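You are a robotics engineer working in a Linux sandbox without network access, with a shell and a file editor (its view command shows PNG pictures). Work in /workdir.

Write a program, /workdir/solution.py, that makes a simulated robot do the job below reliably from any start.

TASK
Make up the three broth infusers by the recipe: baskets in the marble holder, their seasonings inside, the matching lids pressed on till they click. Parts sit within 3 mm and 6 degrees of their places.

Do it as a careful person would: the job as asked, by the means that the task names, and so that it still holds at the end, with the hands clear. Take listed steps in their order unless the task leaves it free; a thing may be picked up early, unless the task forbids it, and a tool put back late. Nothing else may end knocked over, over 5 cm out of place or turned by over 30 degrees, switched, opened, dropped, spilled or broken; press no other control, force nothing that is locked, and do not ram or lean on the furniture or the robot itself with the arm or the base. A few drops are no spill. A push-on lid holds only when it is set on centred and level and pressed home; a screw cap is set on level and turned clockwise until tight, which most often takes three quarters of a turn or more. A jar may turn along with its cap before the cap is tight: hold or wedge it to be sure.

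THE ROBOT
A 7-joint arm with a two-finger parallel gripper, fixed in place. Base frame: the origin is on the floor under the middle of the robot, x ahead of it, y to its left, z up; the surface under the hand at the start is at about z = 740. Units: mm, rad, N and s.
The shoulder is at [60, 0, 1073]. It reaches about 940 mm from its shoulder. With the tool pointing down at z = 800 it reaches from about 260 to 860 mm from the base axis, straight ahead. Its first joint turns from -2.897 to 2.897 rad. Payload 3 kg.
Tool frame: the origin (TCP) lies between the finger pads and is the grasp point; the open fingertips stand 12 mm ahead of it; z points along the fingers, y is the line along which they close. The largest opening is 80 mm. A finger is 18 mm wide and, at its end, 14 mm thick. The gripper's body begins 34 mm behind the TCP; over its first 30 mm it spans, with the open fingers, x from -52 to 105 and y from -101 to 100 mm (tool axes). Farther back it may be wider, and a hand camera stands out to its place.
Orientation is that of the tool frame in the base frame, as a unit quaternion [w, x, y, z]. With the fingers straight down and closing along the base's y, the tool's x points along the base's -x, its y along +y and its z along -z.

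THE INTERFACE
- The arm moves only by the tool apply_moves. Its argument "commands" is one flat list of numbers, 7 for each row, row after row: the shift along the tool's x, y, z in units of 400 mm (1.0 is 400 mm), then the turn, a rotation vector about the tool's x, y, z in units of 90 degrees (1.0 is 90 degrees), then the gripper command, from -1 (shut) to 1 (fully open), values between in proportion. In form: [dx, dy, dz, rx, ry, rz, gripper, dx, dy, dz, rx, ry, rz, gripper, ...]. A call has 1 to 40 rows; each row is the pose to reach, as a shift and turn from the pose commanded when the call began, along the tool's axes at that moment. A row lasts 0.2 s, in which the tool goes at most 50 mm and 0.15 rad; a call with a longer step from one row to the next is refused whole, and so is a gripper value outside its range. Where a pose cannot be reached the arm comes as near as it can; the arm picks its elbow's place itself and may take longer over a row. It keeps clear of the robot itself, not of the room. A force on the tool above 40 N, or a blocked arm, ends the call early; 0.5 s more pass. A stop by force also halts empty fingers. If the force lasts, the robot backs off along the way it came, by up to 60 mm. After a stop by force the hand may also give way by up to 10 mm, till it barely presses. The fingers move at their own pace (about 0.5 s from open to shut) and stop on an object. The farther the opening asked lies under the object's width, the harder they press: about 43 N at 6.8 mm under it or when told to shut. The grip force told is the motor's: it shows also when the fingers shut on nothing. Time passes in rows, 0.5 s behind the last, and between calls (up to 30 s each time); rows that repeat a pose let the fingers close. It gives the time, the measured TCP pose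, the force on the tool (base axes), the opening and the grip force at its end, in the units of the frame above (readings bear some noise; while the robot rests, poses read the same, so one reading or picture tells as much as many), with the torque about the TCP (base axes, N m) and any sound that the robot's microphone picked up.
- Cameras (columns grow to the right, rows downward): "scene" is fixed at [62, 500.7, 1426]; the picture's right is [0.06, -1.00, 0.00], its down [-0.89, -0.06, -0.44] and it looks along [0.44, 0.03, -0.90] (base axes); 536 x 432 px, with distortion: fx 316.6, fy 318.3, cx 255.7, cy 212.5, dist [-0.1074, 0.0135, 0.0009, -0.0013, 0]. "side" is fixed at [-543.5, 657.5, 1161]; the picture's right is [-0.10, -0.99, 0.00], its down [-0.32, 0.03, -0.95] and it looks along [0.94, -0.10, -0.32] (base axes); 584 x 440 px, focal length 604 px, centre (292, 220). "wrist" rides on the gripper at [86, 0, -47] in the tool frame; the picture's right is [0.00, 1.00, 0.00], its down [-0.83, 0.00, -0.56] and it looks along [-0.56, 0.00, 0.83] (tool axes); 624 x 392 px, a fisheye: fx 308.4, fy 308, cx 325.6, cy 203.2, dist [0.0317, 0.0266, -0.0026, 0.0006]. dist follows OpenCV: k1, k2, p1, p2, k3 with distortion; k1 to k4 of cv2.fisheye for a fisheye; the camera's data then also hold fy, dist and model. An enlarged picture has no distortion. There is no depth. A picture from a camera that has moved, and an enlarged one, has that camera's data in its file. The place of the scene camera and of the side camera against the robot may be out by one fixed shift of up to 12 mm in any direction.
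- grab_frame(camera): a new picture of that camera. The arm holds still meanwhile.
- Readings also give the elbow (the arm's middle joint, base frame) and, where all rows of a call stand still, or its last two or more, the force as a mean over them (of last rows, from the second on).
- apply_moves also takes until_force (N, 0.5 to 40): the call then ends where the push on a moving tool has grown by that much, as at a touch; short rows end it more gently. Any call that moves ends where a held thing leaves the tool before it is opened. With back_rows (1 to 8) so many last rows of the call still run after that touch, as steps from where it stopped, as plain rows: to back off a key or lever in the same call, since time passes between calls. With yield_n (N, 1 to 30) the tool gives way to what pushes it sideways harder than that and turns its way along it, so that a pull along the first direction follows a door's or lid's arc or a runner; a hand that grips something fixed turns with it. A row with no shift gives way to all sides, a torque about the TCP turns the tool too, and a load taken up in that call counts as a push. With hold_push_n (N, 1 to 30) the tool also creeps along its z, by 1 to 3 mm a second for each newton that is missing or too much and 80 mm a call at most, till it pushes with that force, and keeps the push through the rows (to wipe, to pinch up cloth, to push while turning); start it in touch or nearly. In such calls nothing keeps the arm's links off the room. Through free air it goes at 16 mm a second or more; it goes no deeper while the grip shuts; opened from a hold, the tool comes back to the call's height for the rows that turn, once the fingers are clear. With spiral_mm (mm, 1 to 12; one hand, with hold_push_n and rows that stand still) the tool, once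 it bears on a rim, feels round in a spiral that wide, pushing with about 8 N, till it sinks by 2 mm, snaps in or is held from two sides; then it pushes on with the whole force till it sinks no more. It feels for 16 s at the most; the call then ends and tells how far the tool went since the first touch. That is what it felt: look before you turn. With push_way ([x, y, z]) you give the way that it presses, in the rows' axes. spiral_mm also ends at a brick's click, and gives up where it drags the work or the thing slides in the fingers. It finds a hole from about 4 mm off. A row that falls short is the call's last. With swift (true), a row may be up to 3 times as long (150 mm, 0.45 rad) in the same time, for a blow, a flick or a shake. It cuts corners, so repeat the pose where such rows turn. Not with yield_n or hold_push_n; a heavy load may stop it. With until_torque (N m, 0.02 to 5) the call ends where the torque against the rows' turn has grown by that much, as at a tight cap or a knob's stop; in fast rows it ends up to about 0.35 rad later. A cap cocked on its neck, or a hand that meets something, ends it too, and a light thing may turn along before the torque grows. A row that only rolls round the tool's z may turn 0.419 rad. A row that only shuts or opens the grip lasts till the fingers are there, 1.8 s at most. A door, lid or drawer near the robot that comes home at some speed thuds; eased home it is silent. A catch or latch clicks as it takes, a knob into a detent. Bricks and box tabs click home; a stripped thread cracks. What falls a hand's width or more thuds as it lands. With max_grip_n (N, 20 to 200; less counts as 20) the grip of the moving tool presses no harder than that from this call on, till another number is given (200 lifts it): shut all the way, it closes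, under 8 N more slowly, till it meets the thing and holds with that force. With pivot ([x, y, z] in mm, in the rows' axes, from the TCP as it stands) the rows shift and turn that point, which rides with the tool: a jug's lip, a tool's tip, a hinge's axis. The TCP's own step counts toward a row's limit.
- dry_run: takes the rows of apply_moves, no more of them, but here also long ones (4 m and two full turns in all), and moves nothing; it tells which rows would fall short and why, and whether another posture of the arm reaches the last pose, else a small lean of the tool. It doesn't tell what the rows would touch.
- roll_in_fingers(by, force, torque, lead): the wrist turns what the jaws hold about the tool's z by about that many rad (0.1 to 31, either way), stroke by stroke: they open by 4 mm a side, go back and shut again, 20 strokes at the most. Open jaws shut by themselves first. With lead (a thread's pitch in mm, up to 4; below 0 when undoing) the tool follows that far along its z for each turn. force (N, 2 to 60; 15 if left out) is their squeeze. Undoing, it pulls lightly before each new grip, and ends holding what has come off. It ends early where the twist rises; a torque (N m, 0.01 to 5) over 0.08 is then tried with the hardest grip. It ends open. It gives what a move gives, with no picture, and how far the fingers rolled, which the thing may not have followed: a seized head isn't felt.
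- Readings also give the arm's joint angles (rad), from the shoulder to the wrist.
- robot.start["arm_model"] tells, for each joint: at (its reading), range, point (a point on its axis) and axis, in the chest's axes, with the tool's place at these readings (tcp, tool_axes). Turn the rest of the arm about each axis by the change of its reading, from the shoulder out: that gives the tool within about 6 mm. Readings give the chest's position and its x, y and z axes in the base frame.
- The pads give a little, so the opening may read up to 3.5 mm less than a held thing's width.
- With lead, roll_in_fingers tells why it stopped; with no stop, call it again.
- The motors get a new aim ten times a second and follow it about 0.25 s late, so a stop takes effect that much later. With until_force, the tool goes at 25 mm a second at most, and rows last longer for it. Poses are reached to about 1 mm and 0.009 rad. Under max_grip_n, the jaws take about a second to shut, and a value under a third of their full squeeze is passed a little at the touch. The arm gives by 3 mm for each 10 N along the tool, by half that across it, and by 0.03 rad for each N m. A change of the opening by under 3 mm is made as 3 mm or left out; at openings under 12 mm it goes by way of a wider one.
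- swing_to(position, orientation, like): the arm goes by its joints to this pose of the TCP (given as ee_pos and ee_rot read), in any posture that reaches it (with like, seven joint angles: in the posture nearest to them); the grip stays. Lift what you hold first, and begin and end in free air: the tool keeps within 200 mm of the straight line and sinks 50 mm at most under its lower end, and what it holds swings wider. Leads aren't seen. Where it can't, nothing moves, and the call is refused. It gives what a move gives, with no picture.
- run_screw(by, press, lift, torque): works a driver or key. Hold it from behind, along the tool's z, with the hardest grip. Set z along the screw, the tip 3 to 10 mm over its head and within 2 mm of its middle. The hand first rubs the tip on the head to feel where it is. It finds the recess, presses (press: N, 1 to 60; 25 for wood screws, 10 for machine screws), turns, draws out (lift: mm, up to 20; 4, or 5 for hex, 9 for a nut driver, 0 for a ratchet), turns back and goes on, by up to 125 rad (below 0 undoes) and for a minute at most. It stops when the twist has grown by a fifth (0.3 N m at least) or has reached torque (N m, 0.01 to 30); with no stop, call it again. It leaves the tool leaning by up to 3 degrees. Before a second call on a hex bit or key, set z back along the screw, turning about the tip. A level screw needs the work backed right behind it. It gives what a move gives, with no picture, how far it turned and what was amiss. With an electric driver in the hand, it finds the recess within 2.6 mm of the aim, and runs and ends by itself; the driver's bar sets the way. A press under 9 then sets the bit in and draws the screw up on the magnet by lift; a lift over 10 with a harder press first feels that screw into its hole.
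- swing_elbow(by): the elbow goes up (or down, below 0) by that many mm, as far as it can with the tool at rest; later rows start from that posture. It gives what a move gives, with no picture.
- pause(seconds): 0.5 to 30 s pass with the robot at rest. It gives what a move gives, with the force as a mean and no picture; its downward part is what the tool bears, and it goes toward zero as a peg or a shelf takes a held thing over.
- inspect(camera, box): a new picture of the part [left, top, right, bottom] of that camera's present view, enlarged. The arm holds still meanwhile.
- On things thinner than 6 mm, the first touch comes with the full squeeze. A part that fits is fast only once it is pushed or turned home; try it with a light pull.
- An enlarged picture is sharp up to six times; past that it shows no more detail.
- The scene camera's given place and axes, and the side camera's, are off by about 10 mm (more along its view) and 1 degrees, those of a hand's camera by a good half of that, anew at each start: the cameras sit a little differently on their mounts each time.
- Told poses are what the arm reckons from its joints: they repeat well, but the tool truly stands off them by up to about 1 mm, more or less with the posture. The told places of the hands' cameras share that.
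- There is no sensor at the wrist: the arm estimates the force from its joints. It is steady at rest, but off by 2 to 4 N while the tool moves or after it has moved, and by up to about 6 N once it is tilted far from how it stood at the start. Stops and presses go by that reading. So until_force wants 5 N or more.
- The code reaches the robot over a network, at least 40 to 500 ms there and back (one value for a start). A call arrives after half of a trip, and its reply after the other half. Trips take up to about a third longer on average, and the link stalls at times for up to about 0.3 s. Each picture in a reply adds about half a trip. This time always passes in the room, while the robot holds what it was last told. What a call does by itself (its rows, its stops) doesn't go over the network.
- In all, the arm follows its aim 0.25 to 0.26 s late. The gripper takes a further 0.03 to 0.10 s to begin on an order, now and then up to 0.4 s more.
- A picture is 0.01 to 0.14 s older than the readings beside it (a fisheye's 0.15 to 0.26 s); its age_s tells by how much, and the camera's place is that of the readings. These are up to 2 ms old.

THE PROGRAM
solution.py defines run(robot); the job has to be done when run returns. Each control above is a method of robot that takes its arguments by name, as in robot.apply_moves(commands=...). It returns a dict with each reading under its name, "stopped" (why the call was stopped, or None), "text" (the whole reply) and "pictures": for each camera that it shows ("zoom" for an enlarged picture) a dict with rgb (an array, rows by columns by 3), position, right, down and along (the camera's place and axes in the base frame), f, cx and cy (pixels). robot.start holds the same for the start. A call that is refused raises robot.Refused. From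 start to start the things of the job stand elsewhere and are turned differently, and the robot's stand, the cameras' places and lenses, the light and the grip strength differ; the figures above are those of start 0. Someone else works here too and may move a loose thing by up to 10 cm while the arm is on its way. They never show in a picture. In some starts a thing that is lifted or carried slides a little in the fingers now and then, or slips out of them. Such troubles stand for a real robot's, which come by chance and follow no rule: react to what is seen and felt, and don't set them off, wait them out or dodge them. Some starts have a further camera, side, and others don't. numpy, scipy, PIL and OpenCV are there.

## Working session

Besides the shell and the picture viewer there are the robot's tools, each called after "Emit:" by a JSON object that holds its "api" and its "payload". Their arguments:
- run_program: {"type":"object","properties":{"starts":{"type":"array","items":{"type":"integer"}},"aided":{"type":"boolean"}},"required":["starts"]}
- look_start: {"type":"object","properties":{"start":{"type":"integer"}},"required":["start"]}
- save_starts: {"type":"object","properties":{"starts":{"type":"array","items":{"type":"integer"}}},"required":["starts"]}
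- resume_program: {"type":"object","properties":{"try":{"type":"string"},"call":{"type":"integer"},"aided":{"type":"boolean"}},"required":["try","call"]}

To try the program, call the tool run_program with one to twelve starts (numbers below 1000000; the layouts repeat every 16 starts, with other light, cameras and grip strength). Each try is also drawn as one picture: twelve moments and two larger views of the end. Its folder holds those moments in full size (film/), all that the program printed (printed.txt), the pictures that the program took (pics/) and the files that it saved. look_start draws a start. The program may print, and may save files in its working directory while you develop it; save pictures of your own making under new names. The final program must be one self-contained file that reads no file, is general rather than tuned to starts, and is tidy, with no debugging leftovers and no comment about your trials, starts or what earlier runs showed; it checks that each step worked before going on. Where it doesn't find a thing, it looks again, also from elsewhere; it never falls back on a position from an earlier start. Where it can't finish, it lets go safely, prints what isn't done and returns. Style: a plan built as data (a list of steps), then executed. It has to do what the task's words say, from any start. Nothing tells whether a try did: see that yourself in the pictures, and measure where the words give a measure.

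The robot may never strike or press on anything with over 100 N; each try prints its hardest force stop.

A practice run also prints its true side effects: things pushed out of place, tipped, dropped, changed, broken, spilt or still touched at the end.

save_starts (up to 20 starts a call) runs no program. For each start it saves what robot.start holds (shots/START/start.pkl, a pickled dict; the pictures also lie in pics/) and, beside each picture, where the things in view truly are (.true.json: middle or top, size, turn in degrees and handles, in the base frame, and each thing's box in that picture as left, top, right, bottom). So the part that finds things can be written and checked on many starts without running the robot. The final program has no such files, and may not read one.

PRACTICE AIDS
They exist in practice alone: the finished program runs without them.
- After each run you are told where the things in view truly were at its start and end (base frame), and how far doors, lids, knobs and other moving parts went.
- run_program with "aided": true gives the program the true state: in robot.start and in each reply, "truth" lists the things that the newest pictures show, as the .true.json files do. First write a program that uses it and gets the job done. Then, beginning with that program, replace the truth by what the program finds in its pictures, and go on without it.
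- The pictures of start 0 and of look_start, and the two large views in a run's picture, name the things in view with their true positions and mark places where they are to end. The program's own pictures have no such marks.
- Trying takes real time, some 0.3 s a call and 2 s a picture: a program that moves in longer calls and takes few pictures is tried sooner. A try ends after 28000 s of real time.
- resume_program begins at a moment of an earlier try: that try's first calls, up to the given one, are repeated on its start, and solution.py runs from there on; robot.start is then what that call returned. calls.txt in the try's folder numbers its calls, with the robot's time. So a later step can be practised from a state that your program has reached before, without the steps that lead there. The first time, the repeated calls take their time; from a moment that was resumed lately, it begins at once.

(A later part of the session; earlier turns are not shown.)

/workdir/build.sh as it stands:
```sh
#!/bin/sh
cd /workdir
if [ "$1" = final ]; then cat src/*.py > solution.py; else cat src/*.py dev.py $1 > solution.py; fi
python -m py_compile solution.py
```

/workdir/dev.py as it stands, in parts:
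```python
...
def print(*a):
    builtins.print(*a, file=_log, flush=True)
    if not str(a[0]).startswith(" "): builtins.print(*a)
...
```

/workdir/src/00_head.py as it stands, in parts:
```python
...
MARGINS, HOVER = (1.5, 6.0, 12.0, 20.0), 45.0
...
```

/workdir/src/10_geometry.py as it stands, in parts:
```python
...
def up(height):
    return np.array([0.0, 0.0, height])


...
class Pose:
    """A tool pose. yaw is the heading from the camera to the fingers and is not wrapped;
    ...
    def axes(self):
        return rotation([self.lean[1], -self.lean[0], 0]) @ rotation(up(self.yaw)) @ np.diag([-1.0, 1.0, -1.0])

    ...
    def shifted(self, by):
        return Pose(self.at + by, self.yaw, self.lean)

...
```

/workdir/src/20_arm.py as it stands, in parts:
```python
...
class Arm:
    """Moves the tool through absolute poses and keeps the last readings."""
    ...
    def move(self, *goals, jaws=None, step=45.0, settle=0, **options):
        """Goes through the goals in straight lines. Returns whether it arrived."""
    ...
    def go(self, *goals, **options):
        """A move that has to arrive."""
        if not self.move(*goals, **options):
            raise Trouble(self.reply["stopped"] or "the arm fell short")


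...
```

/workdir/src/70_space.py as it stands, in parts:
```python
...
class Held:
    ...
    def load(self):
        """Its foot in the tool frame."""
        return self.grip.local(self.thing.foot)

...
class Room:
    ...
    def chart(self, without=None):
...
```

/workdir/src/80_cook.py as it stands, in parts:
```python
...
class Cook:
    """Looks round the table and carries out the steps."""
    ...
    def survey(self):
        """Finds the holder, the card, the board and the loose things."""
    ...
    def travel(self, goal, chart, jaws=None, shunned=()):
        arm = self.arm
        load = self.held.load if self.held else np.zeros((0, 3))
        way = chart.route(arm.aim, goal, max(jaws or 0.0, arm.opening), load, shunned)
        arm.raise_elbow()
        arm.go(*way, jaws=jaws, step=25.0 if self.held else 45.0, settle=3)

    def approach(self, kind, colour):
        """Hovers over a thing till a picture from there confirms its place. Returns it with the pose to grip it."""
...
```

Emit:
{"api": "run_program", "payload": {"starts": [0,1,3,6]}}

```text
start 0: the program ran to its end; ended at 74 s after 47 calls; force stops 0; side effects: inf mushroom broken; picture: runs/050_start0/film.png
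truly, at the start (base frame, mm): yellow infuser basket middle [595.0, 444.0, 767.0], turned -42.0 degrees; bouillon cube middle [227.0, 835.0, 759.0], turned -78.0 degrees; ginger chunk middle [205.0, 753.0, 760.0], turned -65.0 degrees; lime chunk middle [184.0, 671.0, 761.0], turned -52.0 degrees; spring onion chunk middle [72.0, 744.0, 760.0], turned -39.0 degrees; red infuser basket middle [674.0, 530.0, 767.0], turned -40.0 degrees; bouillon cube middle [257.0, 784.0, 759.0], turned -76.0 degrees; small peeled clove middle [123.0, 774.0, 760.0], turned -63.0 degrees; lemongrass chunk middle [132.0, 641.0, 759.0], turned -50.0 degrees; red cherry pepper middle [236.0, 701.0, 760.0], turned -37.0 degrees; green infuser basket middle [412.0, 410.0, 767.0], turned -74.0 degrees; bouillon cube middle [288.0, 732.0, 759.0], turned -74.0 degrees; carrot chunk middle [154.0, 723.0, 759.0], turned -61.0 degrees; mushroom cap middle [102.0, 692.0, 760.0], turned -48.0 degrees; small shallot middle [175.0, 805.0, 760.0], turned -85.0 degrees; yellow infuser lid middle [761.0, 466.0, 755.0], turned -21.0 degrees
truly, at the end (base frame, mm): yellow infuser basket middle [595.0, 444.0, 767.0], turned -42.0 degrees; bouillon cube middle [227.0, 835.0, 759.0], turned -78.0 degrees; ginger chunk middle [205.0, 753.0, 760.0], turned -65.0 degrees; lime chunk middle [184.0, 671.0, 761.0], turned -52.0 degrees; spring onion chunk middle [72.0, 744.0, 760.0], turned -39.0 degrees; red infuser basket middle [674.0, 530.0, 767.0], turned -40.0 degrees; bouillon cube middle [257.0, 784.0, 759.0], turned -76.0 degrees; small peeled clove middle [123.0, 774.0, 760.0], turned -63.0 degrees; lemongrass chunk middle [132.0, 641.0, 759.0], turned -50.0 degrees; red cherry pepper middle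 [236.0, 701.0, 760.0], turned -37.0 degrees; green infuser basket middle [412.0, 410.0, 767.0], turned -74.0 degrees; bouillon cube middle [288.0, 732.0, 759.0], turned -74.0 degrees; carrot chunk middle [154.0, 723.0, 759.0], turned -61.0 degrees; mushroom cap middle [102.0, 693.0, 760.0], turned -47.0 degrees; small shallot middle [175.0, 805.0, 760.0], turned -85.0 degrees; yellow infuser lid middle [761.0, 466.0, 755.0], turned -21.0 degrees
calls 30
22.2 19.0 3.8 [24]0.1 0.1 0.1 [18.9, 19.2]

start 1: the program ran to its end; ended at 307 s after 229 calls; force stops 0; side effects: inf mushroom broken; picture: runs/050_start1/film.png
truly, at the start (base frame, mm): yellow infuser basket middle [722.0, -82.0, 767.0], turned -88.0 degrees; bouillon cube middle [769.0, 485.0, 759.0], turned -104.0 degrees; ginger chunk middle [713.0, 422.0, 760.0], turned -91.0 degrees; lime chunk middle [657.0, 358.0, 761.0], turned -78.0 degrees; spring onion chunk middle [589.0, 474.0, 760.0], turned -65.0 degrees; red infuser basket middle [896.0, -90.0, 767.0], turned -75.0 degrees; bouillon cube middle [772.0, 425.0, 759.0], turned -102.0 degrees; small peeled clove middle [649.0, 478.0, 760.0], turned -89.0 degrees; lemongrass chunk middle [597.0, 354.0, 759.0], turned -76.0 degrees; red cherry pepper middle [716.0, 362.0, 760.0], turned -63.0 degrees; green infuser basket middle [545.0, -81.0, 767.0], turned -114.0 degrees; bouillon cube middle [776.0, 365.0, 759.0], turned -100.0 degrees; carrot chunk middle [653.0, 418.0, 759.0], turned -87.0 degrees; mushroom cap middle [593.0, 414.0, 760.0], turned -74.0 degrees; small shallot middle [709.0, 481.0, 760.0], turned -111.0 degrees; yellow infuser lid middle [838.0, -185.0, 755.0], turned -111.0 degrees
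truly, at the end (base frame, mm): yellow infuser basket middle [722.0, -82.0, 767.0], turned -88.0 degrees; bouillon cube middle [769.0, 485.0, 759.0], turned -104.0 degrees; ginger chunk middle [713.0, 422.0, 760.0], turned -91.0 degrees; lime chunk middle [657.0, 358.0, 761.0], turned -78.0 degrees; spring onion chunk middle [589.0, 474.0, 760.0], turned -65.0 degrees; red infuser basket middle [896.0, -90.0, 767.0], turned -75.0 degrees; bouillon cube middle [772.0, 425.0, 759.0], turned -102.0 degrees; small peeled clove middle [649.0, 478.0, 760.0], turned -89.0 degrees; lemongrass chunk middle [597.0, 354.0, 759.0], turned -76.0 degrees; red cherry pepper middle [716.0, 362.0, 760.0], turned -63.0 degrees; green infuser basket middle [545.0, -81.0, 767.0], turned -114.0 degrees; bouillon cube middle [776.0, 365.0, 759.0], turned -100.0 degrees; carrot chunk middle [653.0, 418.0, 759.0], turned -87.0 degrees; mushroom cap middle [592.0, 414.0, 760.0], turned -79.0 degrees; small shallot middle [709.0, 481.0, 760.0], turned -111.0 degrees; yellow infuser lid middle [838.0, -185.0, 755.0], turned -111.0 degrees
calls 28
22.2 19.0 6.2 2.6 6.6 7.1 2.5 6.1 6.1 2.6 6.6 5.8 2.8 6.5 [18.5, 19.3]
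None 19.0 6.5 2.5 6.3 6.2 3.0 6.7 6.3 6.4 6.7 6.2 6.6 6.7 [18.5, 19.3]
22.0 18.8 3.0 6.1 2.8 6.4 3.0 6.5 2.8 6.5 3.2 6.4 2.6 6.3 [18.5, 19.0]
22.4 19.2 6.0 5.6 6.5 6.1 6.2 6.4 6.2 5.9 6.3 6.1 6.1 6.2 [18.5]
21.8 18.6 3.0 3.3 0.1 0.1 0.0 [18.5, 19.0, 19.3]

start 3: the program ran to its end; ended at 82 s after 46 calls; force stops 0; side effects: inf mushroom broken; picture: runs/050_start3/film.png
truly, at the start (base frame, mm): yellow infuser basket middle [578.0, 454.0, 767.0], turned -47.0 degrees; bouillon cube middle [221.0, 836.0, 759.0], turned -69.0 degrees; ginger chunk middle [212.0, 752.0, 760.0], turned -56.0 degrees; lime chunk middle [203.0, 667.0, 761.0], turned -43.0 degrees; spring onion chunk middle [81.0, 723.0, 760.0], turned -30.0 degrees; red infuser basket middle [654.0, 502.0, 767.0], turned -58.0 degrees; bouillon cube middle [259.0, 789.0, 759.0], turned -67.0 degrees; small peeled clove middle [128.0, 761.0, 760.0], turned -54.0 degrees; lemongrass chunk middle [156.0, 630.0, 759.0], turned -41.0 degrees; red cherry pepper middle [249.0, 704.0, 760.0], turned -28.0 degrees; green infuser basket middle [410.0, 317.0, 767.0], turned -21.0 degrees; bouillon cube middle [296.0, 742.0, 759.0], turned -65.0 degrees; carrot chunk middle [165.0, 714.0, 759.0], turned -52.0 degrees; mushroom cap middle [118.0, 676.0, 760.0], turned -39.0 degrees; small shallot middle [174.0, 798.0, 760.0], turned -76.0 degrees; yellow infuser lid middle [756.0, 463.0, 755.0], turned -26.0 degrees
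truly, at the end (base frame, mm): yellow infuser basket middle [578.0, 454.0, 767.0], turned -47.0 degrees; bouillon cube middle [221.0, 836.0, 759.0], turned -69.0 degrees; ginger chunk middle [212.0, 752.0, 760.0], turned -56.0 degrees; lime chunk middle [203.0, 667.0, 761.0], turned -43.0 degrees; spring onion chunk middle [81.0, 723.0, 760.0], turned -30.0 degrees; red infuser basket middle [654.0, 502.0, 767.0], turned -58.0 degrees; bouillon cube middle [259.0, 789.0, 759.0], turned -67.0 degrees; small peeled clove middle [128.0, 761.0, 760.0], turned -54.0 degrees; lemongrass chunk middle [156.0, 630.0, 759.0], turned -41.0 degrees; red cherry pepper middle [249.0, 704.0, 760.0], turned -28.0 degrees; green infuser basket middle [410.0, 317.0, 767.0], turned -21.0 degrees; bouillon cube middle [296.0, 742.0, 759.0], turned -65.0 degrees; carrot chunk middle [165.0, 714.0, 759.0], turned -52.0 degrees; mushroom cap middle [118.0, 676.0, 760.0], turned -39.0 degrees; small shallot middle [174.0, 798.0, 760.0], turned -76.0 degrees; yellow infuser lid middle [756.0, 463.0, 755.0], turned -26.0 degrees
calls 29
22.2 19.0 1.9 0.1 0.0 0.0 [19.2, 19.5]

start 6: the program ran to its end; ended at 76 s after 47 calls; force stops 0; side effects: inf mushroom broken; picture: runs/050_start6/film.png
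truly, at the start (base frame, mm): yellow infuser basket middle [581.0, 429.0, 767.0], turned -56.0 degrees; bouillon cube middle [222.0, 834.0, 759.0], turned -64.0 degrees; ginger chunk middle [221.0, 749.0, 760.0], turned -51.0 degrees; lime chunk middle [220.0, 664.0, 761.0], turned -38.0 degrees; spring onion chunk middle [93.0, 709.0, 760.0], turned -25.0 degrees; red infuser basket middle [660.0, 528.0, 767.0], turned -35.0 degrees; bouillon cube middle [264.0, 791.0, 759.0], turned -62.0 degrees; small peeled clove middle [136.0, 751.0, 760.0], turned -49.0 degrees; lemongrass chunk middle [176.0, 623.0, 759.0], turned -36.0 degrees; red cherry pepper middle [263.0, 706.0, 760.0], turned -23.0 degrees; green infuser basket middle [383.0, 414.0, 767.0], turned -50.0 degrees; bouillon cube middle [306.0, 748.0, 759.0], turned -60.0 degrees; carrot chunk middle [178.0, 707.0, 759.0], turned -47.0 degrees; mushroom cap middle [135.0, 666.0, 760.0], turned -34.0 degrees; small shallot middle [179.0, 792.0, 760.0], turned -71.0 degrees; yellow infuser lid middle [768.0, 494.0, 755.0], turned -35.0 degrees
truly, at the end (base frame, mm): yellow infuser basket middle [581.0, 429.0, 767.0], turned -56.0 degrees; bouillon cube middle [222.0, 834.0, 759.0], turned -64.0 degrees; ginger chunk middle [221.0, 749.0, 760.0], turned -51.0 degrees; lime chunk middle [220.0, 664.0, 761.0], turned -38.0 degrees; spring onion chunk middle [93.0, 709.0, 760.0], turned -25.0 degrees; red infuser basket middle [660.0, 528.0, 767.0], turned -35.0 degrees; bouillon cube middle [264.0, 791.0, 759.0], turned -62.0 degrees; small peeled clove middle [136.0, 751.0, 760.0], turned -49.0 degrees; lemongrass chunk middle [176.0, 623.0, 759.0], turned -36.0 degrees; red cherry pepper middle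 [263.0, 706.0, 760.0], turned -23.0 degrees; green infuser basket middle [383.0, 414.0, 767.0], turned -50.0 degrees; bouillon cube middle [306.0, 748.0, 759.0], turned -60.0 degrees; carrot chunk middle [178.0, 707.0, 759.0], turned -47.0 degrees; mushroom cap middle [135.0, 666.0, 760.0], turned -34.0 degrees; small shallot middle [179.0, 792.0, 760.0], turned -71.0 degrees; yellow infuser lid middle [768.0, 494.0, 755.0], turned -35.0 degrees
calls 30
22.2 19.0 8.5 [26]0.0 0.1 0.0 [18.2, 19.5]
```

```bash
cd /workdir && for r in runs/02[3-9]* runs/03* runs/04[0-2]*; do echo "== $r"; cut -c1-260 $r/printed.txt | head -9; done
```

```text
== runs/023_start13
free 38 18 18.0 18.0 18.0 18.0 18.0 18.0 18.0 18.0 18.0 18.0 18.0 18.0 18.0 18.0 18.0 18.0 18.0 18.0 18.0 18.0 18.0 18.0 18.0 18.0 18.0 18.0 18.0 18.0 18.0 18.0
free 22.5 18.5 18.7 18.7 18.7 18.7 18.7 18.7 18.7 18.7 18.7 18.7 18.7 18.7 18.7 18.7 18.7 18.7 18.7 18.7 18.7 18.7 18.7 18.7 18.7 18.7 18.7 18.7 18.7 18.7 18.7 18.7
mush 23.5 19.8 20.2/1 20.2/1 19.4/0 19.4/0 19.4/0 19.4/0 19.4/0 19.4/0
mush 23 19.2 19.4/0 19.4/0 19.4/0 19.4/0 19.4/0 19.4/0 19.4/0 19.4/0
mush 23 18.6 18.4/0 18.4/0 18.4/0 18.4/0 18.4/0 18.4/0 18.4/0 18.4/0
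mush 22.5 18 18.4/0 18.4/0 18.4/0 18.4/0 18.4/0 18.4/0 18.4/0 18.4/0
mush 38 18.6 18.4/0 18.4/0 18.4/0 18.4/0 18.4/0 18.4/0 18.4/0 18.4/0
mush 38 18 18.4/0 18.4/0 18.4/0 18.4/0 18.4/0 18.4/0 18.4/0 18.4/0 18.4/0 18.4/0 18.4/0 18.4/0
mush 22 17.4 17.3/0 17.3/0 17.3/0 17.3/0 17.3/0 17.3/0
== runs/024_start13
time: 445.4
ee_pos: [102.8, 711.7, 766.1]
ee_rot: [-0.001, 0.997, 0.079, 0.0]
wrist_force: [0.5, -1.2, -2.9]
mean force: [0.59, -1.21, -2.48]
torque: [0.41, 0.04, -0.14]
opening: 36.7
grasp_force: 0.1
joint angles: [1.45, 0.927, 0.073, 1.464, -0.086, 0.75, -1.744]
== runs/025_start13
mush 26 22 22.0/0.0/1.6 22.0/0.0/1.1 22.0/0.1/1.6 22.0/0.0/1.5 22.0/0.1/1.5 22.0/0.1/1.5 22.0/0.1/1.1 22.0/0.0/1.5 22.0/0.2/1.1 22.0/0.0/1.1 22.0/0.1/1.7 22.0/0.0/1.6
mush 25 21.2 20.9/0.1/1.5 20.9/0.1/1.6 20.9/0.0/1.5 20.9/0.1/1.0 20.9/0.0/1.5 20.9/0.0/1.1 20.9/0.1/1.6 20.9/0.2/1.6 20.9/0.2/1.6 20.9/0.1/1.5 20.9/0.0/1.0 20.9/0.1/1.1
mush 25 20.7 20.9/0.0/1.2 20.9/0.0/1.2 20.9/0.1/1.3 20.9/0.0/1.3 20.9/0.1/1.1 20.9/0.1/1.3 20.9/0.0/1.0 20.9/0.2/1.1 20.9/0.0/1.3 20.9/0.0/1.4 20.9/0.0/1.2 20.9/0.1/1.0
mush 24.5 20.3 20.2/0.9/1.1 20.2/0.6/1.1 20.2/0.4/1.5 20.2/0.2/1.1 20.2/0.6/1.5 20.5/0.5/1.1 20.5/0.5/1.1 20.5/0.0/1.2 20.5/0.0/1.1 20.5/0.0/1.1 20.5/0.1/1.1 20.5/0.1/1.2 20.5/0.2/1.2 20.5/0.0/1.3
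mush 24 20.0 20.5/0.1/1.1 20.5/0.1/1.3 20.5/0.1/1.3 20.5/0.0/1.3 20.5/0.1/1.1 20.5/0.0/1.3 20.5/0.0/1.2 20.5/0.1/1.2 20.5/0.1/1.2 20.5/0.1/1.1 20.5/0.1/1.0 20.5/0.1/1.2 20.5/0.0/1.2 20.5/0.1/1.1
mush 24 19.7 19.8/1.3/1.4 19.4/0.0/1.6 19.4/0.0/1.5 19.4/0.1/1.6 19.4/0.0/1.6 19.4/0.1/1.5 19.4/0.1/1.0 19.4/0.0/1.5 19.4/0.1/1.0 19.4/0.0/1.6 19.4/0.0/1.5 19.4/0.2/1.1 19.4/0.0/1.6 19.4/0.0/1.1
== runs/026_start13
mush 38 19.8 19.4 0.0L 0.0 0.1 0.0 0.1 0.1 0.1 0.0 0.2 0.0 0.1 0.0 0.1 0.1 0.0 0.1 0.0 0.0 0.1 0.2
mush 38 19.5 19.4 0.2 0.1 0.0 0.1 0.0 0.0 0.1 0.0 0.1 0.1 0.0 0.2 0.0 0.0 0.0 0.1L 0.1 0.1 0.0 0.1
== runs/027_start13
19.8 0 19.8/0.0 20.2/1.0 0N dz-0.1 20.2/0.3
19.8 0 20.2/0.0 20.2/0.3 1N dz0.6 20.2/0.4
19.8 0.7 20.2/0.1 20.2/0.1 3N dz0.4 20.2/0.1
19.8 -1.4 20.2/0.2 20.2/0.7 1N dz0.9 20.2/0.1
19.4 0 19.4/0.1 19.4/0.0 1N dz0.1 19.4/0.1
19.4 0 19.4/0.1 19.4/0.0 -0N dz0.0 19.4/0.1
19.4 0.7 19.4/0.0 19.4/0.1 0N dz-0.1 19.4/0.0
19.4 -1.4 19.4/0.0 19.4/0.1 2N dz-0.5 19.4/0.0
19.0 0 18.7/0.2 18.7/0.1 1N dz0.3 18.7/0.0
== runs/028_start13
first w19.6c0.6
38 23 L..... w19.8c0.5 L..... w19.8c0.5 L..... w19.6c0.4 L..... w19.8c0.5 L..... w19.6c0.6
38 22 L..... w19.8c0.5 L..... w19.8c0.5 L..... w19.6c0.4 L...L. w19.8c0.5 L..... w19.8c0.5
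38 21.2 L..... w19.6c0.6 L..... w19.8c0.5 L..... w19.8c0.5 L..... w19.8c0.5 L..... w19.8c0.5
== runs/029_start13
still 4:1.3/-0.1L 4:1.5/-0.1 5:0.4/-0.1 6:-0.4/-0.1 7:-0.3/-0.1 8:-0.2/-0.1 9:1.7/-0.1 10:0.1/-0.1 11:0.6/-0.1 12:-0.4/-0.1 13:0.3/-0.1 14:-0.3/-0.1 15:0.1/-0.1 16:1.2/-0.1 17:2.0/-0.1 18:0.8/-0.1 19:1.4/-0.1 20:1.3/-0.1 21:-0.1/-0.1 22:0.8/-0.1 23:1.0/-0.1 24
moving 4:3.0/-0.1 4:0.5/-0.1 5:0.6/-0.1 6:0.3/-0.1 7:1.1/-0.1 8:-0.2/-0.1 9:0.2/-0.1 10:0.5/-0.1 11:1.2/-0.1 12:-1.6/-0.1 13:1.1/-0.1 14:-0.5/-0.1 15:1.1/-0.1 16:0.9/-0.1 17:1.8/-0.1 18:0.5/-0.1 19:1.9/-0.1 20:0.3/-0.1 21:2.4/-0.1 22:0.1/-0.1 23:0.4/-0.1L 24:1
limited 4:1.1/-0.5 4:-0.0/1.7 5:-0.0/-0.5 6:-0.8/1.7 7:-0.4/-0.1 8:-0.2/0.2 9:0.6/2.4 10:0.1/-0.5L 11:0.9/-0.1 12:0.1/0.2 13:0.9/-0.5L 14:-0.2/-0.1L 15:-0.9/-0.1L 16:-0.1/0.2L 17:0.3/1.3L 18:0.7/0.2L 19:1.1/-0.5L 20:0.6/2.0L 21:0.4/2.0L 22:0.3/2.0L 23:1.8/0.2L
== runs/030_start13
free 24:19.8/0/1.5 26:19.8/0/1.2 28:19.8/0/1.5 30:19.8/0/1.6 32:19.8/0/1.5 34:19.8/0/1.6 36:19.8/0/1.5 38:19.8/0/1.5 40:19.8/0/1.5 42:19.8/0/1.1 44:19.8/0/1.6 46:19.8/0/1.5 48:19.8/0/1.6 50:19.8/0/1.6 52:19.8/0/1.6 54:19.8/0/1.5 56:19.8/0/1.6 58:19.8/0/1.2 60:
free 25:20.2/0/1.1 27:20.2/0/1.1 29:20.2/0/1.1 31:20.2/0/1.3 33:20.2/0/1.5 35:20.2/0/1.6 37:20.2/0/1.5 39:20.2/0/1.1 41:20.2/0/1.5 43:20.2/0/1.1 45:20.2/0/1.7 47:20.2/0/1.5 49:20.2/0/1.6 51:20.2/0/1.0 53:20.2/0/1.6 55:20.2/0/1.1 57:20.2/0/1.5 59:20.2/0/1.0 61:
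lim 24:19.8/0/1.6 26:20.2/0/1.5 28:20.5/0/1.5 30:19.8/0/1.5 32:19.8/0/1.6 34:19.8/0/1.6 36:20.2/0/1.6 38:26.3/0/1.1 40:19.4/0/1.6 42:25.6/0/1.2 44:31.7/0/1.1 46:22.0/0/1.5 48:25.9/0/1.6 50:28.4/0/1.5 52:33.1/0/1.5 54:41.8/0/1.1 56:32.0/0/1.7 58:42.1/0/1.3
== runs/031_start13
w19.6c0.6
20.4 1 1 1 1 2 0 0 1 0 2 1 1 0 0 1 1 1 1 1 1 0 1 0 1 1 0 1 0 0 0 0 0 0 0 1 1 o [20.9] w19.8c0.5
20.2 5 4 5 5 4 1 2 1 1 1 1 1 0 1 1 0 0 2 1 1 0 0 1 1 0 0 0 0 0 0 1 0 1 0 1 1 o [20.2, 20.5] w19.6c0.4
20.0 0 1 0 0 1 1 1 1 0 1 1 0 0 0 0 1 1 0 0 1 0 1 2 0 0 1 1 0 1 1 0 1 0 0 1 0 o [20.5] w19.8c0.3
19.8 13 7 4 7 0 1 0 0 0 2 0 1 2 0 1 1 0 0 0 1 1 0 1 0 0 0 0 1 0 0 1 1 1 1 0 0 o [19.4, 19.8, 20.2] w16.0c0.2
== runs/032_start13
plain small 0.3:0.0 0.6:0.0 1:0.0 1.4:0.0 1.8:0.0 2.2:3.3 2.6:3.3 3.0:3.3 3.4:3.3
w19.6c0.0
38 19.3 18 1 0 1 0 1 0 0 0 1 1 1 1 0 0 1 1 0 1 1 1 1 1 1 o [19.1, 19.4, 21.6, 22.0] w15.8c-0.1
== runs/033_start14
21 0 0 0 0 0 2 o 4 4 4 4 4 4
20.6 2 0 1 0 0 1 o -3 -3 -3 -3 -3 -3
20.3 0 0 1 1 0 1 o 0 0 0 0 0 0
20.0 0 1 0 0 0 0 0 0 1 1 2 0 0 0 0 0 1 0 0 0 o 3 3 3 3 3 3 3 3 3 3 3 3 3 3 3 3 3 3 3 3
19.5 16 60 1 1 0 1 2 0 0 1 2 1 1 0 1 0 0 1 0 0 o 3 -8 5 5 5 5 5 5 5 5 5 5 5 5 5 5 5 5 5 5
== runs/034_start14
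18 7.2/18.5,7.4/18.5 5.2/18.7,5.2/18.7 1.9/17.6,0.0/18.4! 0.0/18.4,0.0/18.4
== runs/035_start14
['every row is in reach', 'pictures', 'stopped', 'text'] None 402.5
19.2 6.3/18.7,6.3/18.7 5.9/18.7,5.5/18.7 6.5/18.7,5.5/18.7 6.2/18.7,6.3/18.7 2.9/19.4,3.2/19.4 5.9/18.7,6.6/18.5 5.4/18.7,5.9/18.7 5.5/18.7,5.7/18.7 2.1/19.4,3.2/19.4 6.3/18.7,6.5/18.5 6.2/18.7,6.2/18.5 6.3/18.7,6.3/18.7 6.5/18.7,6.6/18.7 6.2/18.5,6.2/18.5 6.2
18.5 33.6/18.4,0.1/18.2# 0.1/18.2,0.0/18.2 0.0/18.2,0.0/18.2
== runs/036_start13
19.2 2.0 5.6 6.4 6.5 5.9 5.9 6.9 6.2 6.0 6.1 5.9 6.1 6.4 5.7 6.2 6.3 6.7 6.7 6.7 5.9 6.5 6.6 6.3 5.8
19.5 1.0 1.1 5.6 1.3 0.1 0.1 0.0
== runs/037_start13
38 19.2 0 2.2 5.6 5.9 6.4 5.7 6.3 6.0 6.1 5.9 6.1 5.5 6.3 5.8 5.9 6.2 5.9 6.5 5.8 5.8 6.0 6.5 6.1 6.3 5.9
38 19.0 1.2 6.7 2.8! 7.2! 5.8 6.9 2.8 6.5 6.1 5.6 6.8 5.7 5.7 5.7 5.9 5.8 6.5 2.7 6.3 6.0 2.5 7.2! 3.4 6.9 6.5
38 19.0 0 6.9 2.9 6.1! 2.8 7.0 6.0 6.3 2.4# 6.5 6.4 3.3 6.2 6.5 3.5 6.1 5.3 6.1 3.0! 6.7 6.7 3.4 6.9! 6.0 6.1
28 19.0 0 6.6 5.8! 3.0 7.1 6.3 2.5 6.5 6.8 2.5 7.1! 6.3 2.4! 6.9 6.6 6.4 6.5 6.4 2.5 5.9! 6.4 2.9 6.1! 5.9 3.5!
38 18.8 1.2 7.6 3.3 6.7! 3.4 6.4 3.1 7.1! 3.1 6.4! 3.1 5.8! 2.3 6.6 0.0 0.2 0.0
== runs/038_start1
38 19.15 0 2.3 33.2/16.8>0.0 0.1 0.0
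== runs/039_start1
calls 28
38 19.5 0 1.3 0.8 5.5 1.6 5.9 1.0 0.0 0.1 0.0
== runs/040_start1
19.6 in o19.6 g1.3 f2 [0.2 0.  0.4] up o19.6 g2.3 f-2 [ 0.1  0.  29.5]
19.6 in o19.9 g1.1 f1 [-0.4 -0.8  0.3] up o19.9 g1.1 f-1 [-1.  -0.2 29.6]
19.6 in o19.3 g0.0 f-1 [ 0.6 -0.3  0.3] up o19.3 g0.1 f-2 [-0.5  0.6 29.3]
19.6 in o19.3 g0.0 f-1 [ 0.   0.6 -0.7] up o19.3 g0.0 f-2 [-0.1  0.4 29.2]
19.6 in o19.3 g0.2 f-1 [ 0.  -0.2  0.4] up o19.3 g0.0 f-2 [ 0.  -0.4 30.7]
19.6 in o19.3 g0.0 f-1 [-0.2  0.   1. ] up o19.3 g0.1 f-1 [ 0.4  0.  30.5]
19.6 in o19.3 g0.0 f0 [0.1 0.8 0.9] up o19.3 g0.0 f-2 [-0.9  0.1 30.4]
19.3 in o19.3 g0.1 f0 [ 0.2  1.1 -1. ] up o19.3 g0.0 f-2 [-1.  -0.1 30.3]
19.3 in o19.3 g0.1 f-1 [ 0.5  0.  -0.3] up o19.3 g0.1 f-2 [-0.4  0.6 30.4]
== runs/041_start1
roll t76.5 o25.5 g0.2 [ 0.1 -0.3  0.2] y0.10 []
hold t77.4 o25.5 g0.0 [ 0.1 -0.2  0.2] y0.10
up t79.0 o25.5 g0.0 [-0.1 -0.2 19.6] y0.10
roll t88.0 o25.8 g0.0 [0.5 0.6 0.1] y0.09 []
hold t88.9 o25.8 g0.0 [0.5 0.6 0.1] y0.09
up t90.5 o25.8 g0.1 [ 0.2  0.4 20.5] y0.09
roll t99.6 o25.8 g0.1 [ 0.2 -0.2  0. ] y0.10 []
hold t100.6 o25.8 g0.0 [ 0.2 -0.2  0. ] y0.10
up t102.1 o25.8 g0.1 [ 0.2  0.2 20.3] y0.10
== runs/042_start1
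{'by': -4.0, 'lead': -0.5} roll t89.5 o15.7 g18.5 [-0.3 -0.4  5.9] y0.84 STOP ['fingers rolled: -3.997', 'stopped: it has come off its thread and is still held']
hold t91.0 o15.7 g0.0 [-0.3 -0.4  5.8] y0.84
up t92.5 o15.7 g0.0 [-0.3 -0.8 25.7] y0.84
{'by': -4.0} roll t115.2 o23.8 g0.0 [ 0.3 -2.3  0.5] y0.84 ['fingers rolled: -3.997']
hold t116.1 o23.8 g0.0 [ 0.3 -2.3  0.5] y0.84
up t117.7 o23.8 g0.1 [ 0.4 -2.5 20.3] y0.84
{'by': -1.0, 'lead': -0.5} roll t128.9 o26.0 g0.0 [ 0.1 -0.3 -0.3] y0.99 ['fingers rolled: -0.995']
hold t129.9 o26.0 g0.1 [ 0.1 -0.3 -0.3] y0.99
up t131.4 o26.0 g0.0 [ 0.1  0.  19.6] y0.99
```

```bash
cd /workdir
cat > x4.py <<'EOF'
def run(robot):
    import pickle
    arm=Arm(robot); arm.jaws=38; p0=arm.pose; P=builtins.print
    arm.move(p0.shifted(up(40)))
    p0=Pose(p0.at+[60,-4,0],p0.yaw+(np.pi/2 if abs(p0.axes[0,1])>0.7 else 0),p0.lean*0)
    arm.move(p0.shifted(up(40)),settle=1); arm.move(p0,step=6,settle=2)
    L=[]
    def raw(j,n=1):
        r=robot.apply_moves(commands=[0,0,0,0,0,0,float(j/40-1)]*n)
        L.append((j,r['opening'],r['grasp_force'],r['time'],r['stopped'])); return r
    rng=np.random.default_rng(1)
    for k in range(40): raw(rng.uniform(22,28) if k%2 else rng.uniform(32,40))
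    for k in range(170):
        b=rng.uniform(17.6,19.9)
        raw(34); raw(29.5); raw(25); raw(b); raw(b,2)
    raw(38)
    pickle.dump(L,open('L.pkl','wb'))
EOF
./build.sh x4.py
```

```text
(no output)
```

Emit:
{"api": "resume_program", "payload": {"try": "022_start14", "call": 198}}

```text
start 14: the program ran to its end; ended at 1390 s after 894 calls; force stops 0; side effects: none; picture: runs/051_start14/film.png
truly, at the start (base frame, mm): yellow infuser basket middle [728.0, -88.0, 767.0], turned -110.0 degrees; bouillon cube middle [769.0, 481.0, 759.0], turned -111.0 degrees; ginger chunk middle [706.0, 424.0, 760.0], turned -98.0 degrees; lime chunk middle [643.0, 367.0, 761.0], turned -85.0 degrees; spring onion chunk middle [589.0, 490.0, 760.0], turned -72.0 degrees; red infuser basket middle [814.0, -97.0, 767.0], turned -87.0 degrees; bouillon cube middle [766.0, 421.0, 759.0], turned -109.0 degrees; small peeled clove middle [649.0, 487.0, 760.0], turned -96.0 degrees; lemongrass chunk middle [583.0, 371.0, 759.0], turned -83.0 degrees; red cherry pepper middle [702.0, 364.0, 760.0], turned -70.0 degrees; green infuser basket middle [526.0, -6.0, 767.0], turned -100.0 degrees; bouillon cube middle [762.0, 361.0, 759.0], turned -107.0 degrees; carrot chunk middle [646.0, 427.0, 759.0], turned -94.0 degrees; mushroom cap middle [586.0, 431.0, 760.0], turned -81.0 degrees; small shallot middle [709.0, 484.0, 760.0], turned -118.0 degrees; yellow infuser lid middle [905.0, -110.0, 755.0], turned -82.0 degrees
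truly, at the end (base frame, mm): yellow infuser basket middle [725.0, 202.0, 777.0], turned -110.0 degrees; red infuser basket middle [726.0, 110.0, 777.0], turned -87.0 degrees; green infuser basket middle [727.0, 18.0, 777.0], turned -101.0 degrees; carrot chunk middle [645.0, 428.0, 760.0], turned -106.0 degrees; mushroom cap middle [586.0, 431.0, 760.0], turned -81.0 degrees; yellow infuser lid middle [905.0, -110.0, 755.0], turned -82.0 degrees; red infuser lid middle [606.0, -112.0, 755.0], turned -91.0 degrees; green infuser lid middle [689.0, -186.0, 755.0], turned -103.0 degrees; black prep board middle [666.0, 426.0, 746.0], turned -93.0 degrees; carrying handle middle [696.0, 570.0, 795.0], turned -90.0 degrees; green fork tip middle [631.0, 660.0, 749.0], turned -90.0 degrees; white fork tip middle [631.0, 710.0, 749.0], turned -90.0 degrees; marble holder middle [711.0, 110.0, 755.0], turned -90.0 degrees; red fork tip middle [631.0, 760.0, 749.0], turned -90.0 degrees; fork block middle [750.0, 785.0, 821.0], turned -90.0 degrees; recipe leaflet middle [935.0, 172.0, 873.0], turned -84.0 degrees
```

```bash
cd /workdir && cat > t40.py <<'EOF'
import pickle,numpy as np
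L=pickle.load(open('runs/051_start14/L.pkl','rb'))
F=sorted((round(a,2),o) for a,o,*_ in L[:40]); print(F)
T=[L[40+5*k:45+5*k] for k in range(170)]
for t in T[:36]:
    print(*[x[1] for x in t[:3]],'| b%.2f'%t[3][0],t[3][1],t[3][2],'dt%.1f'%(t[3][3]-t[2][3]),'>',t[4][1],t[4][2],'!' if t[3][4] or t[4][4] else '')
print({x[4] for x in L})
EOF
python t40.py
```

```text
[(22.17, 22.3), (22.37, 22.3), (22.7, 22.3), (23.57, 23.4), (23.66, 23.4), (23.68, 23.4), (24.42, 24.5), (24.46, 24.5), (24.54, 24.5), (24.72, 24.5), (25.17, 25.4), (25.23, 25.4), (26.35, 26.5), (26.66, 26.5), (26.73, 26.5), (27.5, 27.4), (27.69, 27.4), (27.7, 27.4), (27.82, 27.4), (27.88, 28.4), (32.32, 32.4), (33.07, 33.5), (33.15, 33.5), (33.29, 33.5), (33.63, 33.5), (34.43, 34.4), (34.49, 34.4), (34.64, 34.4), (35.67, 35.5), (35.88, 36.4), (36.09, 35.5), (36.13, 36.4), (36.33, 36.4), (36.4, 36.4), (36.9, 37.4), (36.99, 37.4), (38.0, 38.3), (38.03, 38.3), (38.62, 38.3), (39.69, 39.4)]
34.4 29.3 25.4 | b19.08 18.5 39.1 dt1.1 > 18.5 38.9 !
33.5 29.5 24.5 | b19.56 19.6 0.0 dt1.1 > 19.6 0.6 
33.7 29.7 24.7 | b18.96 19.4 2.6 dt1.0 > 19.4 3.0 
34.4 29.3 25.4 | b18.20 19.1 14.6 dt0.8 > 19.3 7.9 
34.2 29.2 25.2 | b19.53 19.4 1.4 dt0.8 > 19.4 1.9 
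33.5 29.5 24.5 | b18.77 19.4 3.5 dt0.8 > 19.4 3.5 
34.4 29.3 25.4 | b18.78 19.4 4.1 dt0.8 > 19.4 4.0 
34.4 29.3 25.4 | b19.33 19.6 0.6 dt5.6 > 19.6 0.7 
33.7 29.5 24.7 | b17.94 19.3 6.2 dt1.0 > 19.3 6.3 
34.4 29.3 25.4 | b19.49 19.6 1.4 dt1.0 > 19.6 1.0 
33.7 29.5 24.7 | b19.17 19.6 0.5 dt5.6 > 19.6 0.5 
33.7 29.7 24.7 | b19.41 19.6 0.0 dt5.7 > 19.6 0.5 
33.7 29.7 24.7 | b18.04 19.3 6.2 dt1.1 > 19.3 5.9 
34.4 29.3 25.4 | b19.45 19.6 0.6 dt1.0 > 19.6 1.4 
33.7 29.5 24.7 | b18.04 19.1 10.6 dt1.3 > 19.1 10.9 
34.0 29.2 25.0 | b17.79 19.1 11.2 dt0.8 > 19.1 10.8 
34.0 29.2 25.0 | b19.57 20.2 0.0 dt0.8 > 20.2 0.0 
34.0 29.2 25.0 | b19.58 20.2 0.1 dt0.8 > 20.2 0.1 
34.0 29.2 25.0 | b19.62 20.2 0.0 dt0.8 > 20.2 0.0 
34.0 29.2 25.0 | b18.69 18.5 38.4 dt1.4 > 18.5 38.9 !
33.5 29.5 24.5 | b18.23 19.3 8.0 dt1.6 > 19.3 7.7 
34.2 29.2 25.2 | b17.62 19.1 11.1 dt1.1 > 19.1 11.9 
34.0 29.2 25.0 | b19.09 19.4 1.7 dt1.1 > 19.4 1.5 
34.6 29.5 24.5 | b19.26 19.6 0.7 dt0.8 > 19.6 0.3 
33.7 29.5 24.7 | b19.52 19.6 0.7 dt0.9 > 19.6 0.2 
33.7 29.7 24.7 | b18.25 19.3 7.7 dt1.7 > 19.3 8.1 
34.2 29.2 25.2 | b18.10 19.3 8.1 dt1.7 > 19.3 8.1 
34.2 29.2 25.2 | b19.07 18.5 39.1 dt1.3 > 18.5 39.0 
33.5 29.5 24.5 | b19.45 19.6 0.9 dt5.7 > 19.6 0.5 
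33.7 29.7 24.7 | b19.82 19.6 0.1 dt1.0 > 19.6 0.4 
33.7 29.7 24.7 | b17.95 19.1 11.0 dt0.9 > 19.1 10.3 
34.0 29.2 25.0 | b18.71 18.7 39.1 dt0.8 > 18.5 38.9 !
33.5 29.5 24.5 | b19.66 19.6 0.2 dt1.1 > 19.6 0.8 
33.7 29.7 24.7 | b18.57 18.5 39.7 dt1.7 > 18.5 38.9 !
33.5 29.5 24.5 | b18.96 19.4 3.1 dt1.1 > 19.4 3.3 
34.4 29.3 25.4 | b17.66 19.3 7.0 dt1.1 > 19.3 6.9 
{None, 'stopped in row 2: the held thing left the tool; the commanded pose is now the measured one', 'stopped in row 1: the held thing left the tool; the commanded pose is now the measured one'}
```

```bash
cd /workdir && cat > t40.py <<'EOF'
import pickle,numpy as np
L=pickle.load(open('runs/051_start14/L.pkl','rb'))
T=[L[40+5*k:45+5*k] for k in range(170)]
R=[]
for t in T:
    os=np.array([x[1] for x in t[:3]]); off=np.angle(np.exp(2j*np.pi*os).mean())/2/np.pi
    b=t[3][0]; pre=os[2]; aim=off+round(pre-off)+round(b-pre)
    R.append((round(off%1,1),b,pre,aim,t[3][1],t[3][2],t[3][3]-t[2][3],t[4][1],t[4][2]))
import itertools
for off,g in itertools.groupby(sorted(R),key=lambda r:r[0]):
    g=list(g); print('off',off,'pre',{r[2] for r in g})
    print('   ',*[f"{r[1]:.2f}:{'[%.0f]'%r[5] if abs(r[5]-r[8])>2 else ''}{r[8]:.1f}{'T' if r[6]>4 else ''}" for r in g])
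EOF
python t40.py
```

```text
off 0.0 pre {np.float64(25.0)}
    18.19:5.2 18.20:4.7 18.20:4.9 18.63:33.6 18.72:33.2 19.06:2.0 19.32:1.2 19.34:1.0 19.37:1.3 19.40:0.7 19.53:0.8 19.55:0.9 19.87:0.1 19.90:0.0
off 0.1 pre {np.float64(25.0)}
    17.64:7.0 17.77:10.1 17.79:10.8 17.89:7.9 18.06:4.2 18.08:7.6 18.16:7.5 18.19:8.3 18.31:3.7 18.51:3.8 18.59:4.7 18.69:38.9 18.71:38.9 18.89:0.9T 18.93:38.9 19.04:0.1T 19.09:1.5 19.42:0.8 19.55:1.4 19.57:0.0 19.58:0.1 19.62:0.0 19.76:0.0 19.84:0.0 19.89:0.1
off 0.2 pre {np.float64(25.2)}
    17.62:11.9 18.10:8.1 18.25:4.7 18.32:4.7 18.32:3.9 18.46:4.3 18.47:4.7 18.51:4.0 19.07:39.0 19.15:1.2 19.36:1.4 19.37:1.9 19.50:1.4 19.51:1.8 19.53:1.9
off 0.4 pre {np.float64(25.4)}
    17.61:11.1 17.66:6.9 17.66:5.3 17.78:6.9 17.84:10.8 17.85:10.2 17.89:[15]7.6 17.94:7.7 18.03:[15]8.1 18.09:7.5 18.13:4.5 18.16:[16]8.6 18.18:5.0 18.20:[15]7.9 18.26:4.7 18.26:4.4 18.28:4.7 18.28:[16]4.9 18.33:4.0 18.43:[34]36.1 18.43:36.5 18.45:3.8 18.46:35.6 18.48:33.2 18.48:36.1 18.49:2.9 18.50:3.5 18.57:3.6 18.57:3.5 18.62:3.9 18.70:3.7 18.76:2.4 18.78:4.0 18.80:2.9 18.81:38.9 18.85:39.1 18.95:38.9 18.98:0.1T 18.99:0.7T 18.99:0.4T 19.05:0.3T 19.08:38.9 19.08:0.5T 19.13:0.1T 19.19:0.6T 19.20:0.4T 19.28:0.5 19.33:0.7T 19.35:0.5 19.38:0.4 19.41:0.6 19.45:1.4 19.45:0.4 19.49:1.0 19.53:0.2 19.58:0.1 19.59:1.3 19.71:1.1 19.83:0.5 19.83:0.1
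off 0.5 pre {np.float64(24.5)}
    17.74:6.3 17.98:6.5 18.09:8.3 18.23:7.7 18.47:38.9 18.65:39.5 18.77:3.5 18.96:3.3 19.05:38.5 19.19:0.1T 19.21:0.2 19.26:0.3 19.42:0.3 19.45:0.5T 19.56:0.6 19.66:0.8 19.71:0.8
off 0.6 pre {np.float64(24.7), np.float64(25.6)}
    17.90:6.5 17.94:6.3 18.01:6.8 18.04:10.9 18.05:8.4 18.39:[14]4.3 18.44:[37]33.7 18.63:2.5 18.75:2.8 18.97:2.7 19.10:9.5 19.17:0.5T 19.27:0.5T 19.27:0.4T 19.35:0.1 19.46:0.5T 19.52:0.2
off 0.7 pre {np.float64(24.7)}
    17.95:10.3 18.04:5.9 18.25:8.1 18.57:38.9 18.96:3.0 19.12:2.9 19.41:0.5T 19.50:0.8T 19.64:0.1 19.82:0.4
off 0.8 pre {np.float64(24.8)}
    17.64:10.2 17.91:7.6 18.07:4.7 18.11:4.5 18.30:4.7 18.50:[35]38.9 18.52:33.7 18.74:33.7 18.76:38.4 19.29:1.8 19.68:0.0 19.82:0.0
```

```bash
cd /workdir
cat > x5.py <<'EOF'
def run(robot):
    import pickle
    cook=Cook(robot); cook.survey(); arm=cook.arm; P=builtins.print
    held=cook.approach("mushroom",""); cook.travel(held.grip.shifted(up(HOVER)), cook.room.chart(), 38.0)
    arm.go(held.grip, step=5.0, settle=2); p0=arm.aim; P('calls',_n[0])
    L=[]
    def raw(*js):
        r=robot.apply_moves(commands=[float(v) for j in js for v in (0,0,0,0,0,0,j/40-1)])
        L.append((js[-1],r['opening'],r['grasp_force'],r['time'],r['stopped'])); return r
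    rng=np.random.default_rng(1)
    dead=0
    for b in np.arange(20.6,19.3,-0.01):
        raw(rng.uniform(55,70),34); raw(29.5); raw(25); raw(b); r=raw(b,b)
        dead=dead+1 if r['grasp_force']<0.35 and r['opening']<19.9 else 0
        if dead>3: break
    raw(38)
    pickle.dump(L,open('L.pkl','wb'))
EOF
./build.sh x5.py
cat > t40.py <<'EOF'
import pickle,sys,numpy as np
for run in sys.argv[1:]:
    L=pickle.load(open(f'runs/{run}/L.pkl','rb'))
    T=[L[5*k:5+5*k] for k in range(len(L)//5)]
    out=[]
    for t in T:
        os=np.array([x[1] for x in t[:3]]); d=np.diff(os)
        out.append(f"{t[3][0]:.2f}({os[2]:.1f}):{t[4][1]:.1f}/{'[%.0f]'%t[3][2] if abs(t[3][2]-t[4][2])>1.5 else ''}{t[4][2]:.1f}{'T' if t[3][3]-t[2][3]>4 else ''}{'!' if t[3][4] or t[4][4] else ''}")
    print(run,len(T)); print(*out[:30:3],'...',*out[30:])
EOF
```

```text
(no output)
```

Emit:
{"api": "run_program", "payload": {"starts": [0,6]}}

```text
start 0: the program ran to its end; ended at 520 s after 411 calls; force stops 0; side effects: inf mushroom broken; picture: runs/052_start0/film.png
truly, at the start (base frame, mm): yellow infuser basket middle [595.0, 444.0, 767.0], turned -42.0 degrees; bouillon cube middle [227.0, 835.0, 759.0], turned -78.0 degrees; ginger chunk middle [205.0, 753.0, 760.0], turned -65.0 degrees; lime chunk middle [184.0, 671.0, 761.0], turned -52.0 degrees; spring onion chunk middle [72.0, 744.0, 760.0], turned -39.0 degrees; red infuser basket middle [674.0, 530.0, 767.0], turned -40.0 degrees; bouillon cube middle [257.0, 784.0, 759.0], turned -76.0 degrees; small peeled clove middle [123.0, 774.0, 760.0], turned -63.0 degrees; lemongrass chunk middle [132.0, 641.0, 759.0], turned -50.0 degrees; red cherry pepper middle [236.0, 701.0, 760.0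], turned -37.0 degrees; green infuser basket middle [412.0, 410.0, 767.0], turned -74.0 degrees; bouillon cube middle [288.0, 732.0, 759.0], turned -74.0 degrees; carrot chunk middle [154.0, 723.0, 759.0], turned -61.0 degrees; mushroom cap middle [102.0, 692.0, 760.0], turned -48.0 degrees; small shallot middle [175.0, 805.0, 760.0], turned -85.0 degrees; yellow infuser lid middle [761.0, 466.0, 755.0], turned -21.0 degrees
truly, at the end (base frame, mm): yellow infuser basket middle [595.0, 444.0, 767.0], turned -42.0 degrees; bouillon cube middle [227.0, 835.0, 759.0], turned -78.0 degrees; ginger chunk middle [205.0, 753.0, 760.0], turned -65.0 degrees; lime chunk middle [184.0, 671.0, 761.0], turned -52.0 degrees; spring onion chunk middle [71.0, 746.0, 760.0], turned -43.0 degrees; red infuser basket middle [674.0, 530.0, 767.0], turned -40.0 degrees; bouillon cube middle [257.0, 783.0, 759.0], turned -76.0 degrees; small peeled clove middle [123.0, 774.0, 760.0], turned -63.0 degrees; lemongrass chunk middle [133.0, 639.0, 759.0], turned -51.0 degrees; red cherry pepper middle [236.0, 701.0, 760.0], turned -37.0 degrees; green infuser basket middle [412.0, 410.0, 767.0], turned -74.0 degrees; bouillon cube middle [288.0, 732.0, 759.0], turned -74.0 degrees; carrot chunk middle [154.0, 723.0, 759.0], turned -61.0 degrees; mushroom cap middle [102.0, 693.0, 760.0], turned -47.0 degrees; small shallot middle [175.0, 805.0, 760.0], turned -85.0 degrees; yellow infuser lid middle [761.0, 466.0, 755.0], turned -21.0 degrees
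calls 30

start 6: the program ran to its end; ended at 781 s after 646 calls; force stops 0; side effects: inf mushroom broken; picture: runs/052_start6/film.png
truly, at the start (base frame, mm): yellow infuser basket middle [581.0, 429.0, 767.0], turned -56.0 degrees; bouillon cube middle [222.0, 834.0, 759.0], turned -64.0 degrees; ginger chunk middle [221.0, 749.0, 760.0], turned -51.0 degrees; lime chunk middle [220.0, 664.0, 761.0], turned -38.0 degrees; spring onion chunk middle [93.0, 709.0, 760.0], turned -25.0 degrees; red infuser basket middle [660.0, 528.0, 767.0], turned -35.0 degrees; bouillon cube middle [264.0, 791.0, 759.0], turned -62.0 degrees; small peeled clove middle [136.0, 751.0, 760.0], turned -49.0 degrees; lemongrass chunk middle [176.0, 623.0, 759.0], turned -36.0 degrees; red cherry pepper middle [263.0, 706.0, 760.0], turned -23.0 degrees; green infuser basket middle [383.0, 414.0, 767.0], turned -50.0 degrees; bouillon cube middle [306.0, 748.0, 759.0], turned -60.0 degrees; carrot chunk middle [178.0, 707.0, 759.0], turned -47.0 degrees; mushroom cap middle [135.0, 666.0, 760.0], turned -34.0 degrees; small shallot middle [179.0, 792.0, 760.0], turned -71.0 degrees; yellow infuser lid middle [768.0, 494.0, 755.0], turned -35.0 degrees
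truly, at the end (base frame, mm): yellow infuser basket middle [581.0, 429.0, 767.0], turned -56.0 degrees; bouillon cube middle [222.0, 834.0, 759.0], turned -64.0 degrees; ginger chunk middle [221.0, 749.0, 760.0], turned -51.0 degrees; lime chunk middle [220.0, 664.0, 761.0], turned -38.0 degrees; spring onion chunk middle [91.0, 712.0, 760.0], turned -28.0 degrees; red infuser basket middle [660.0, 528.0, 767.0], turned -35.0 degrees; bouillon cube middle [264.0, 791.0, 759.0], turned -62.0 degrees; small peeled clove middle [136.0, 751.0, 760.0], turned -49.0 degrees; lemongrass chunk middle [177.0, 620.0, 759.0], turned -39.0 degrees; red cherry pepper middle [263.0, 706.0, 760.0], turned -23.0 degrees; green infuser basket middle [383.0, 414.0, 767.0], turned -50.0 degrees; bouillon cube middle [306.0, 748.0, 759.0], turned -60.0 degrees; carrot chunk middle [178.0, 707.0, 759.0], turned -47.0 degrees; mushroom cap middle [135.0, 666.0, 760.0], turned -32.0 degrees; small shallot middle [179.0, 792.0, 760.0], turned -71.0 degrees; yellow infuser lid middle [768.0, 494.0, 755.0], turned -35.0 degrees
calls 30
```

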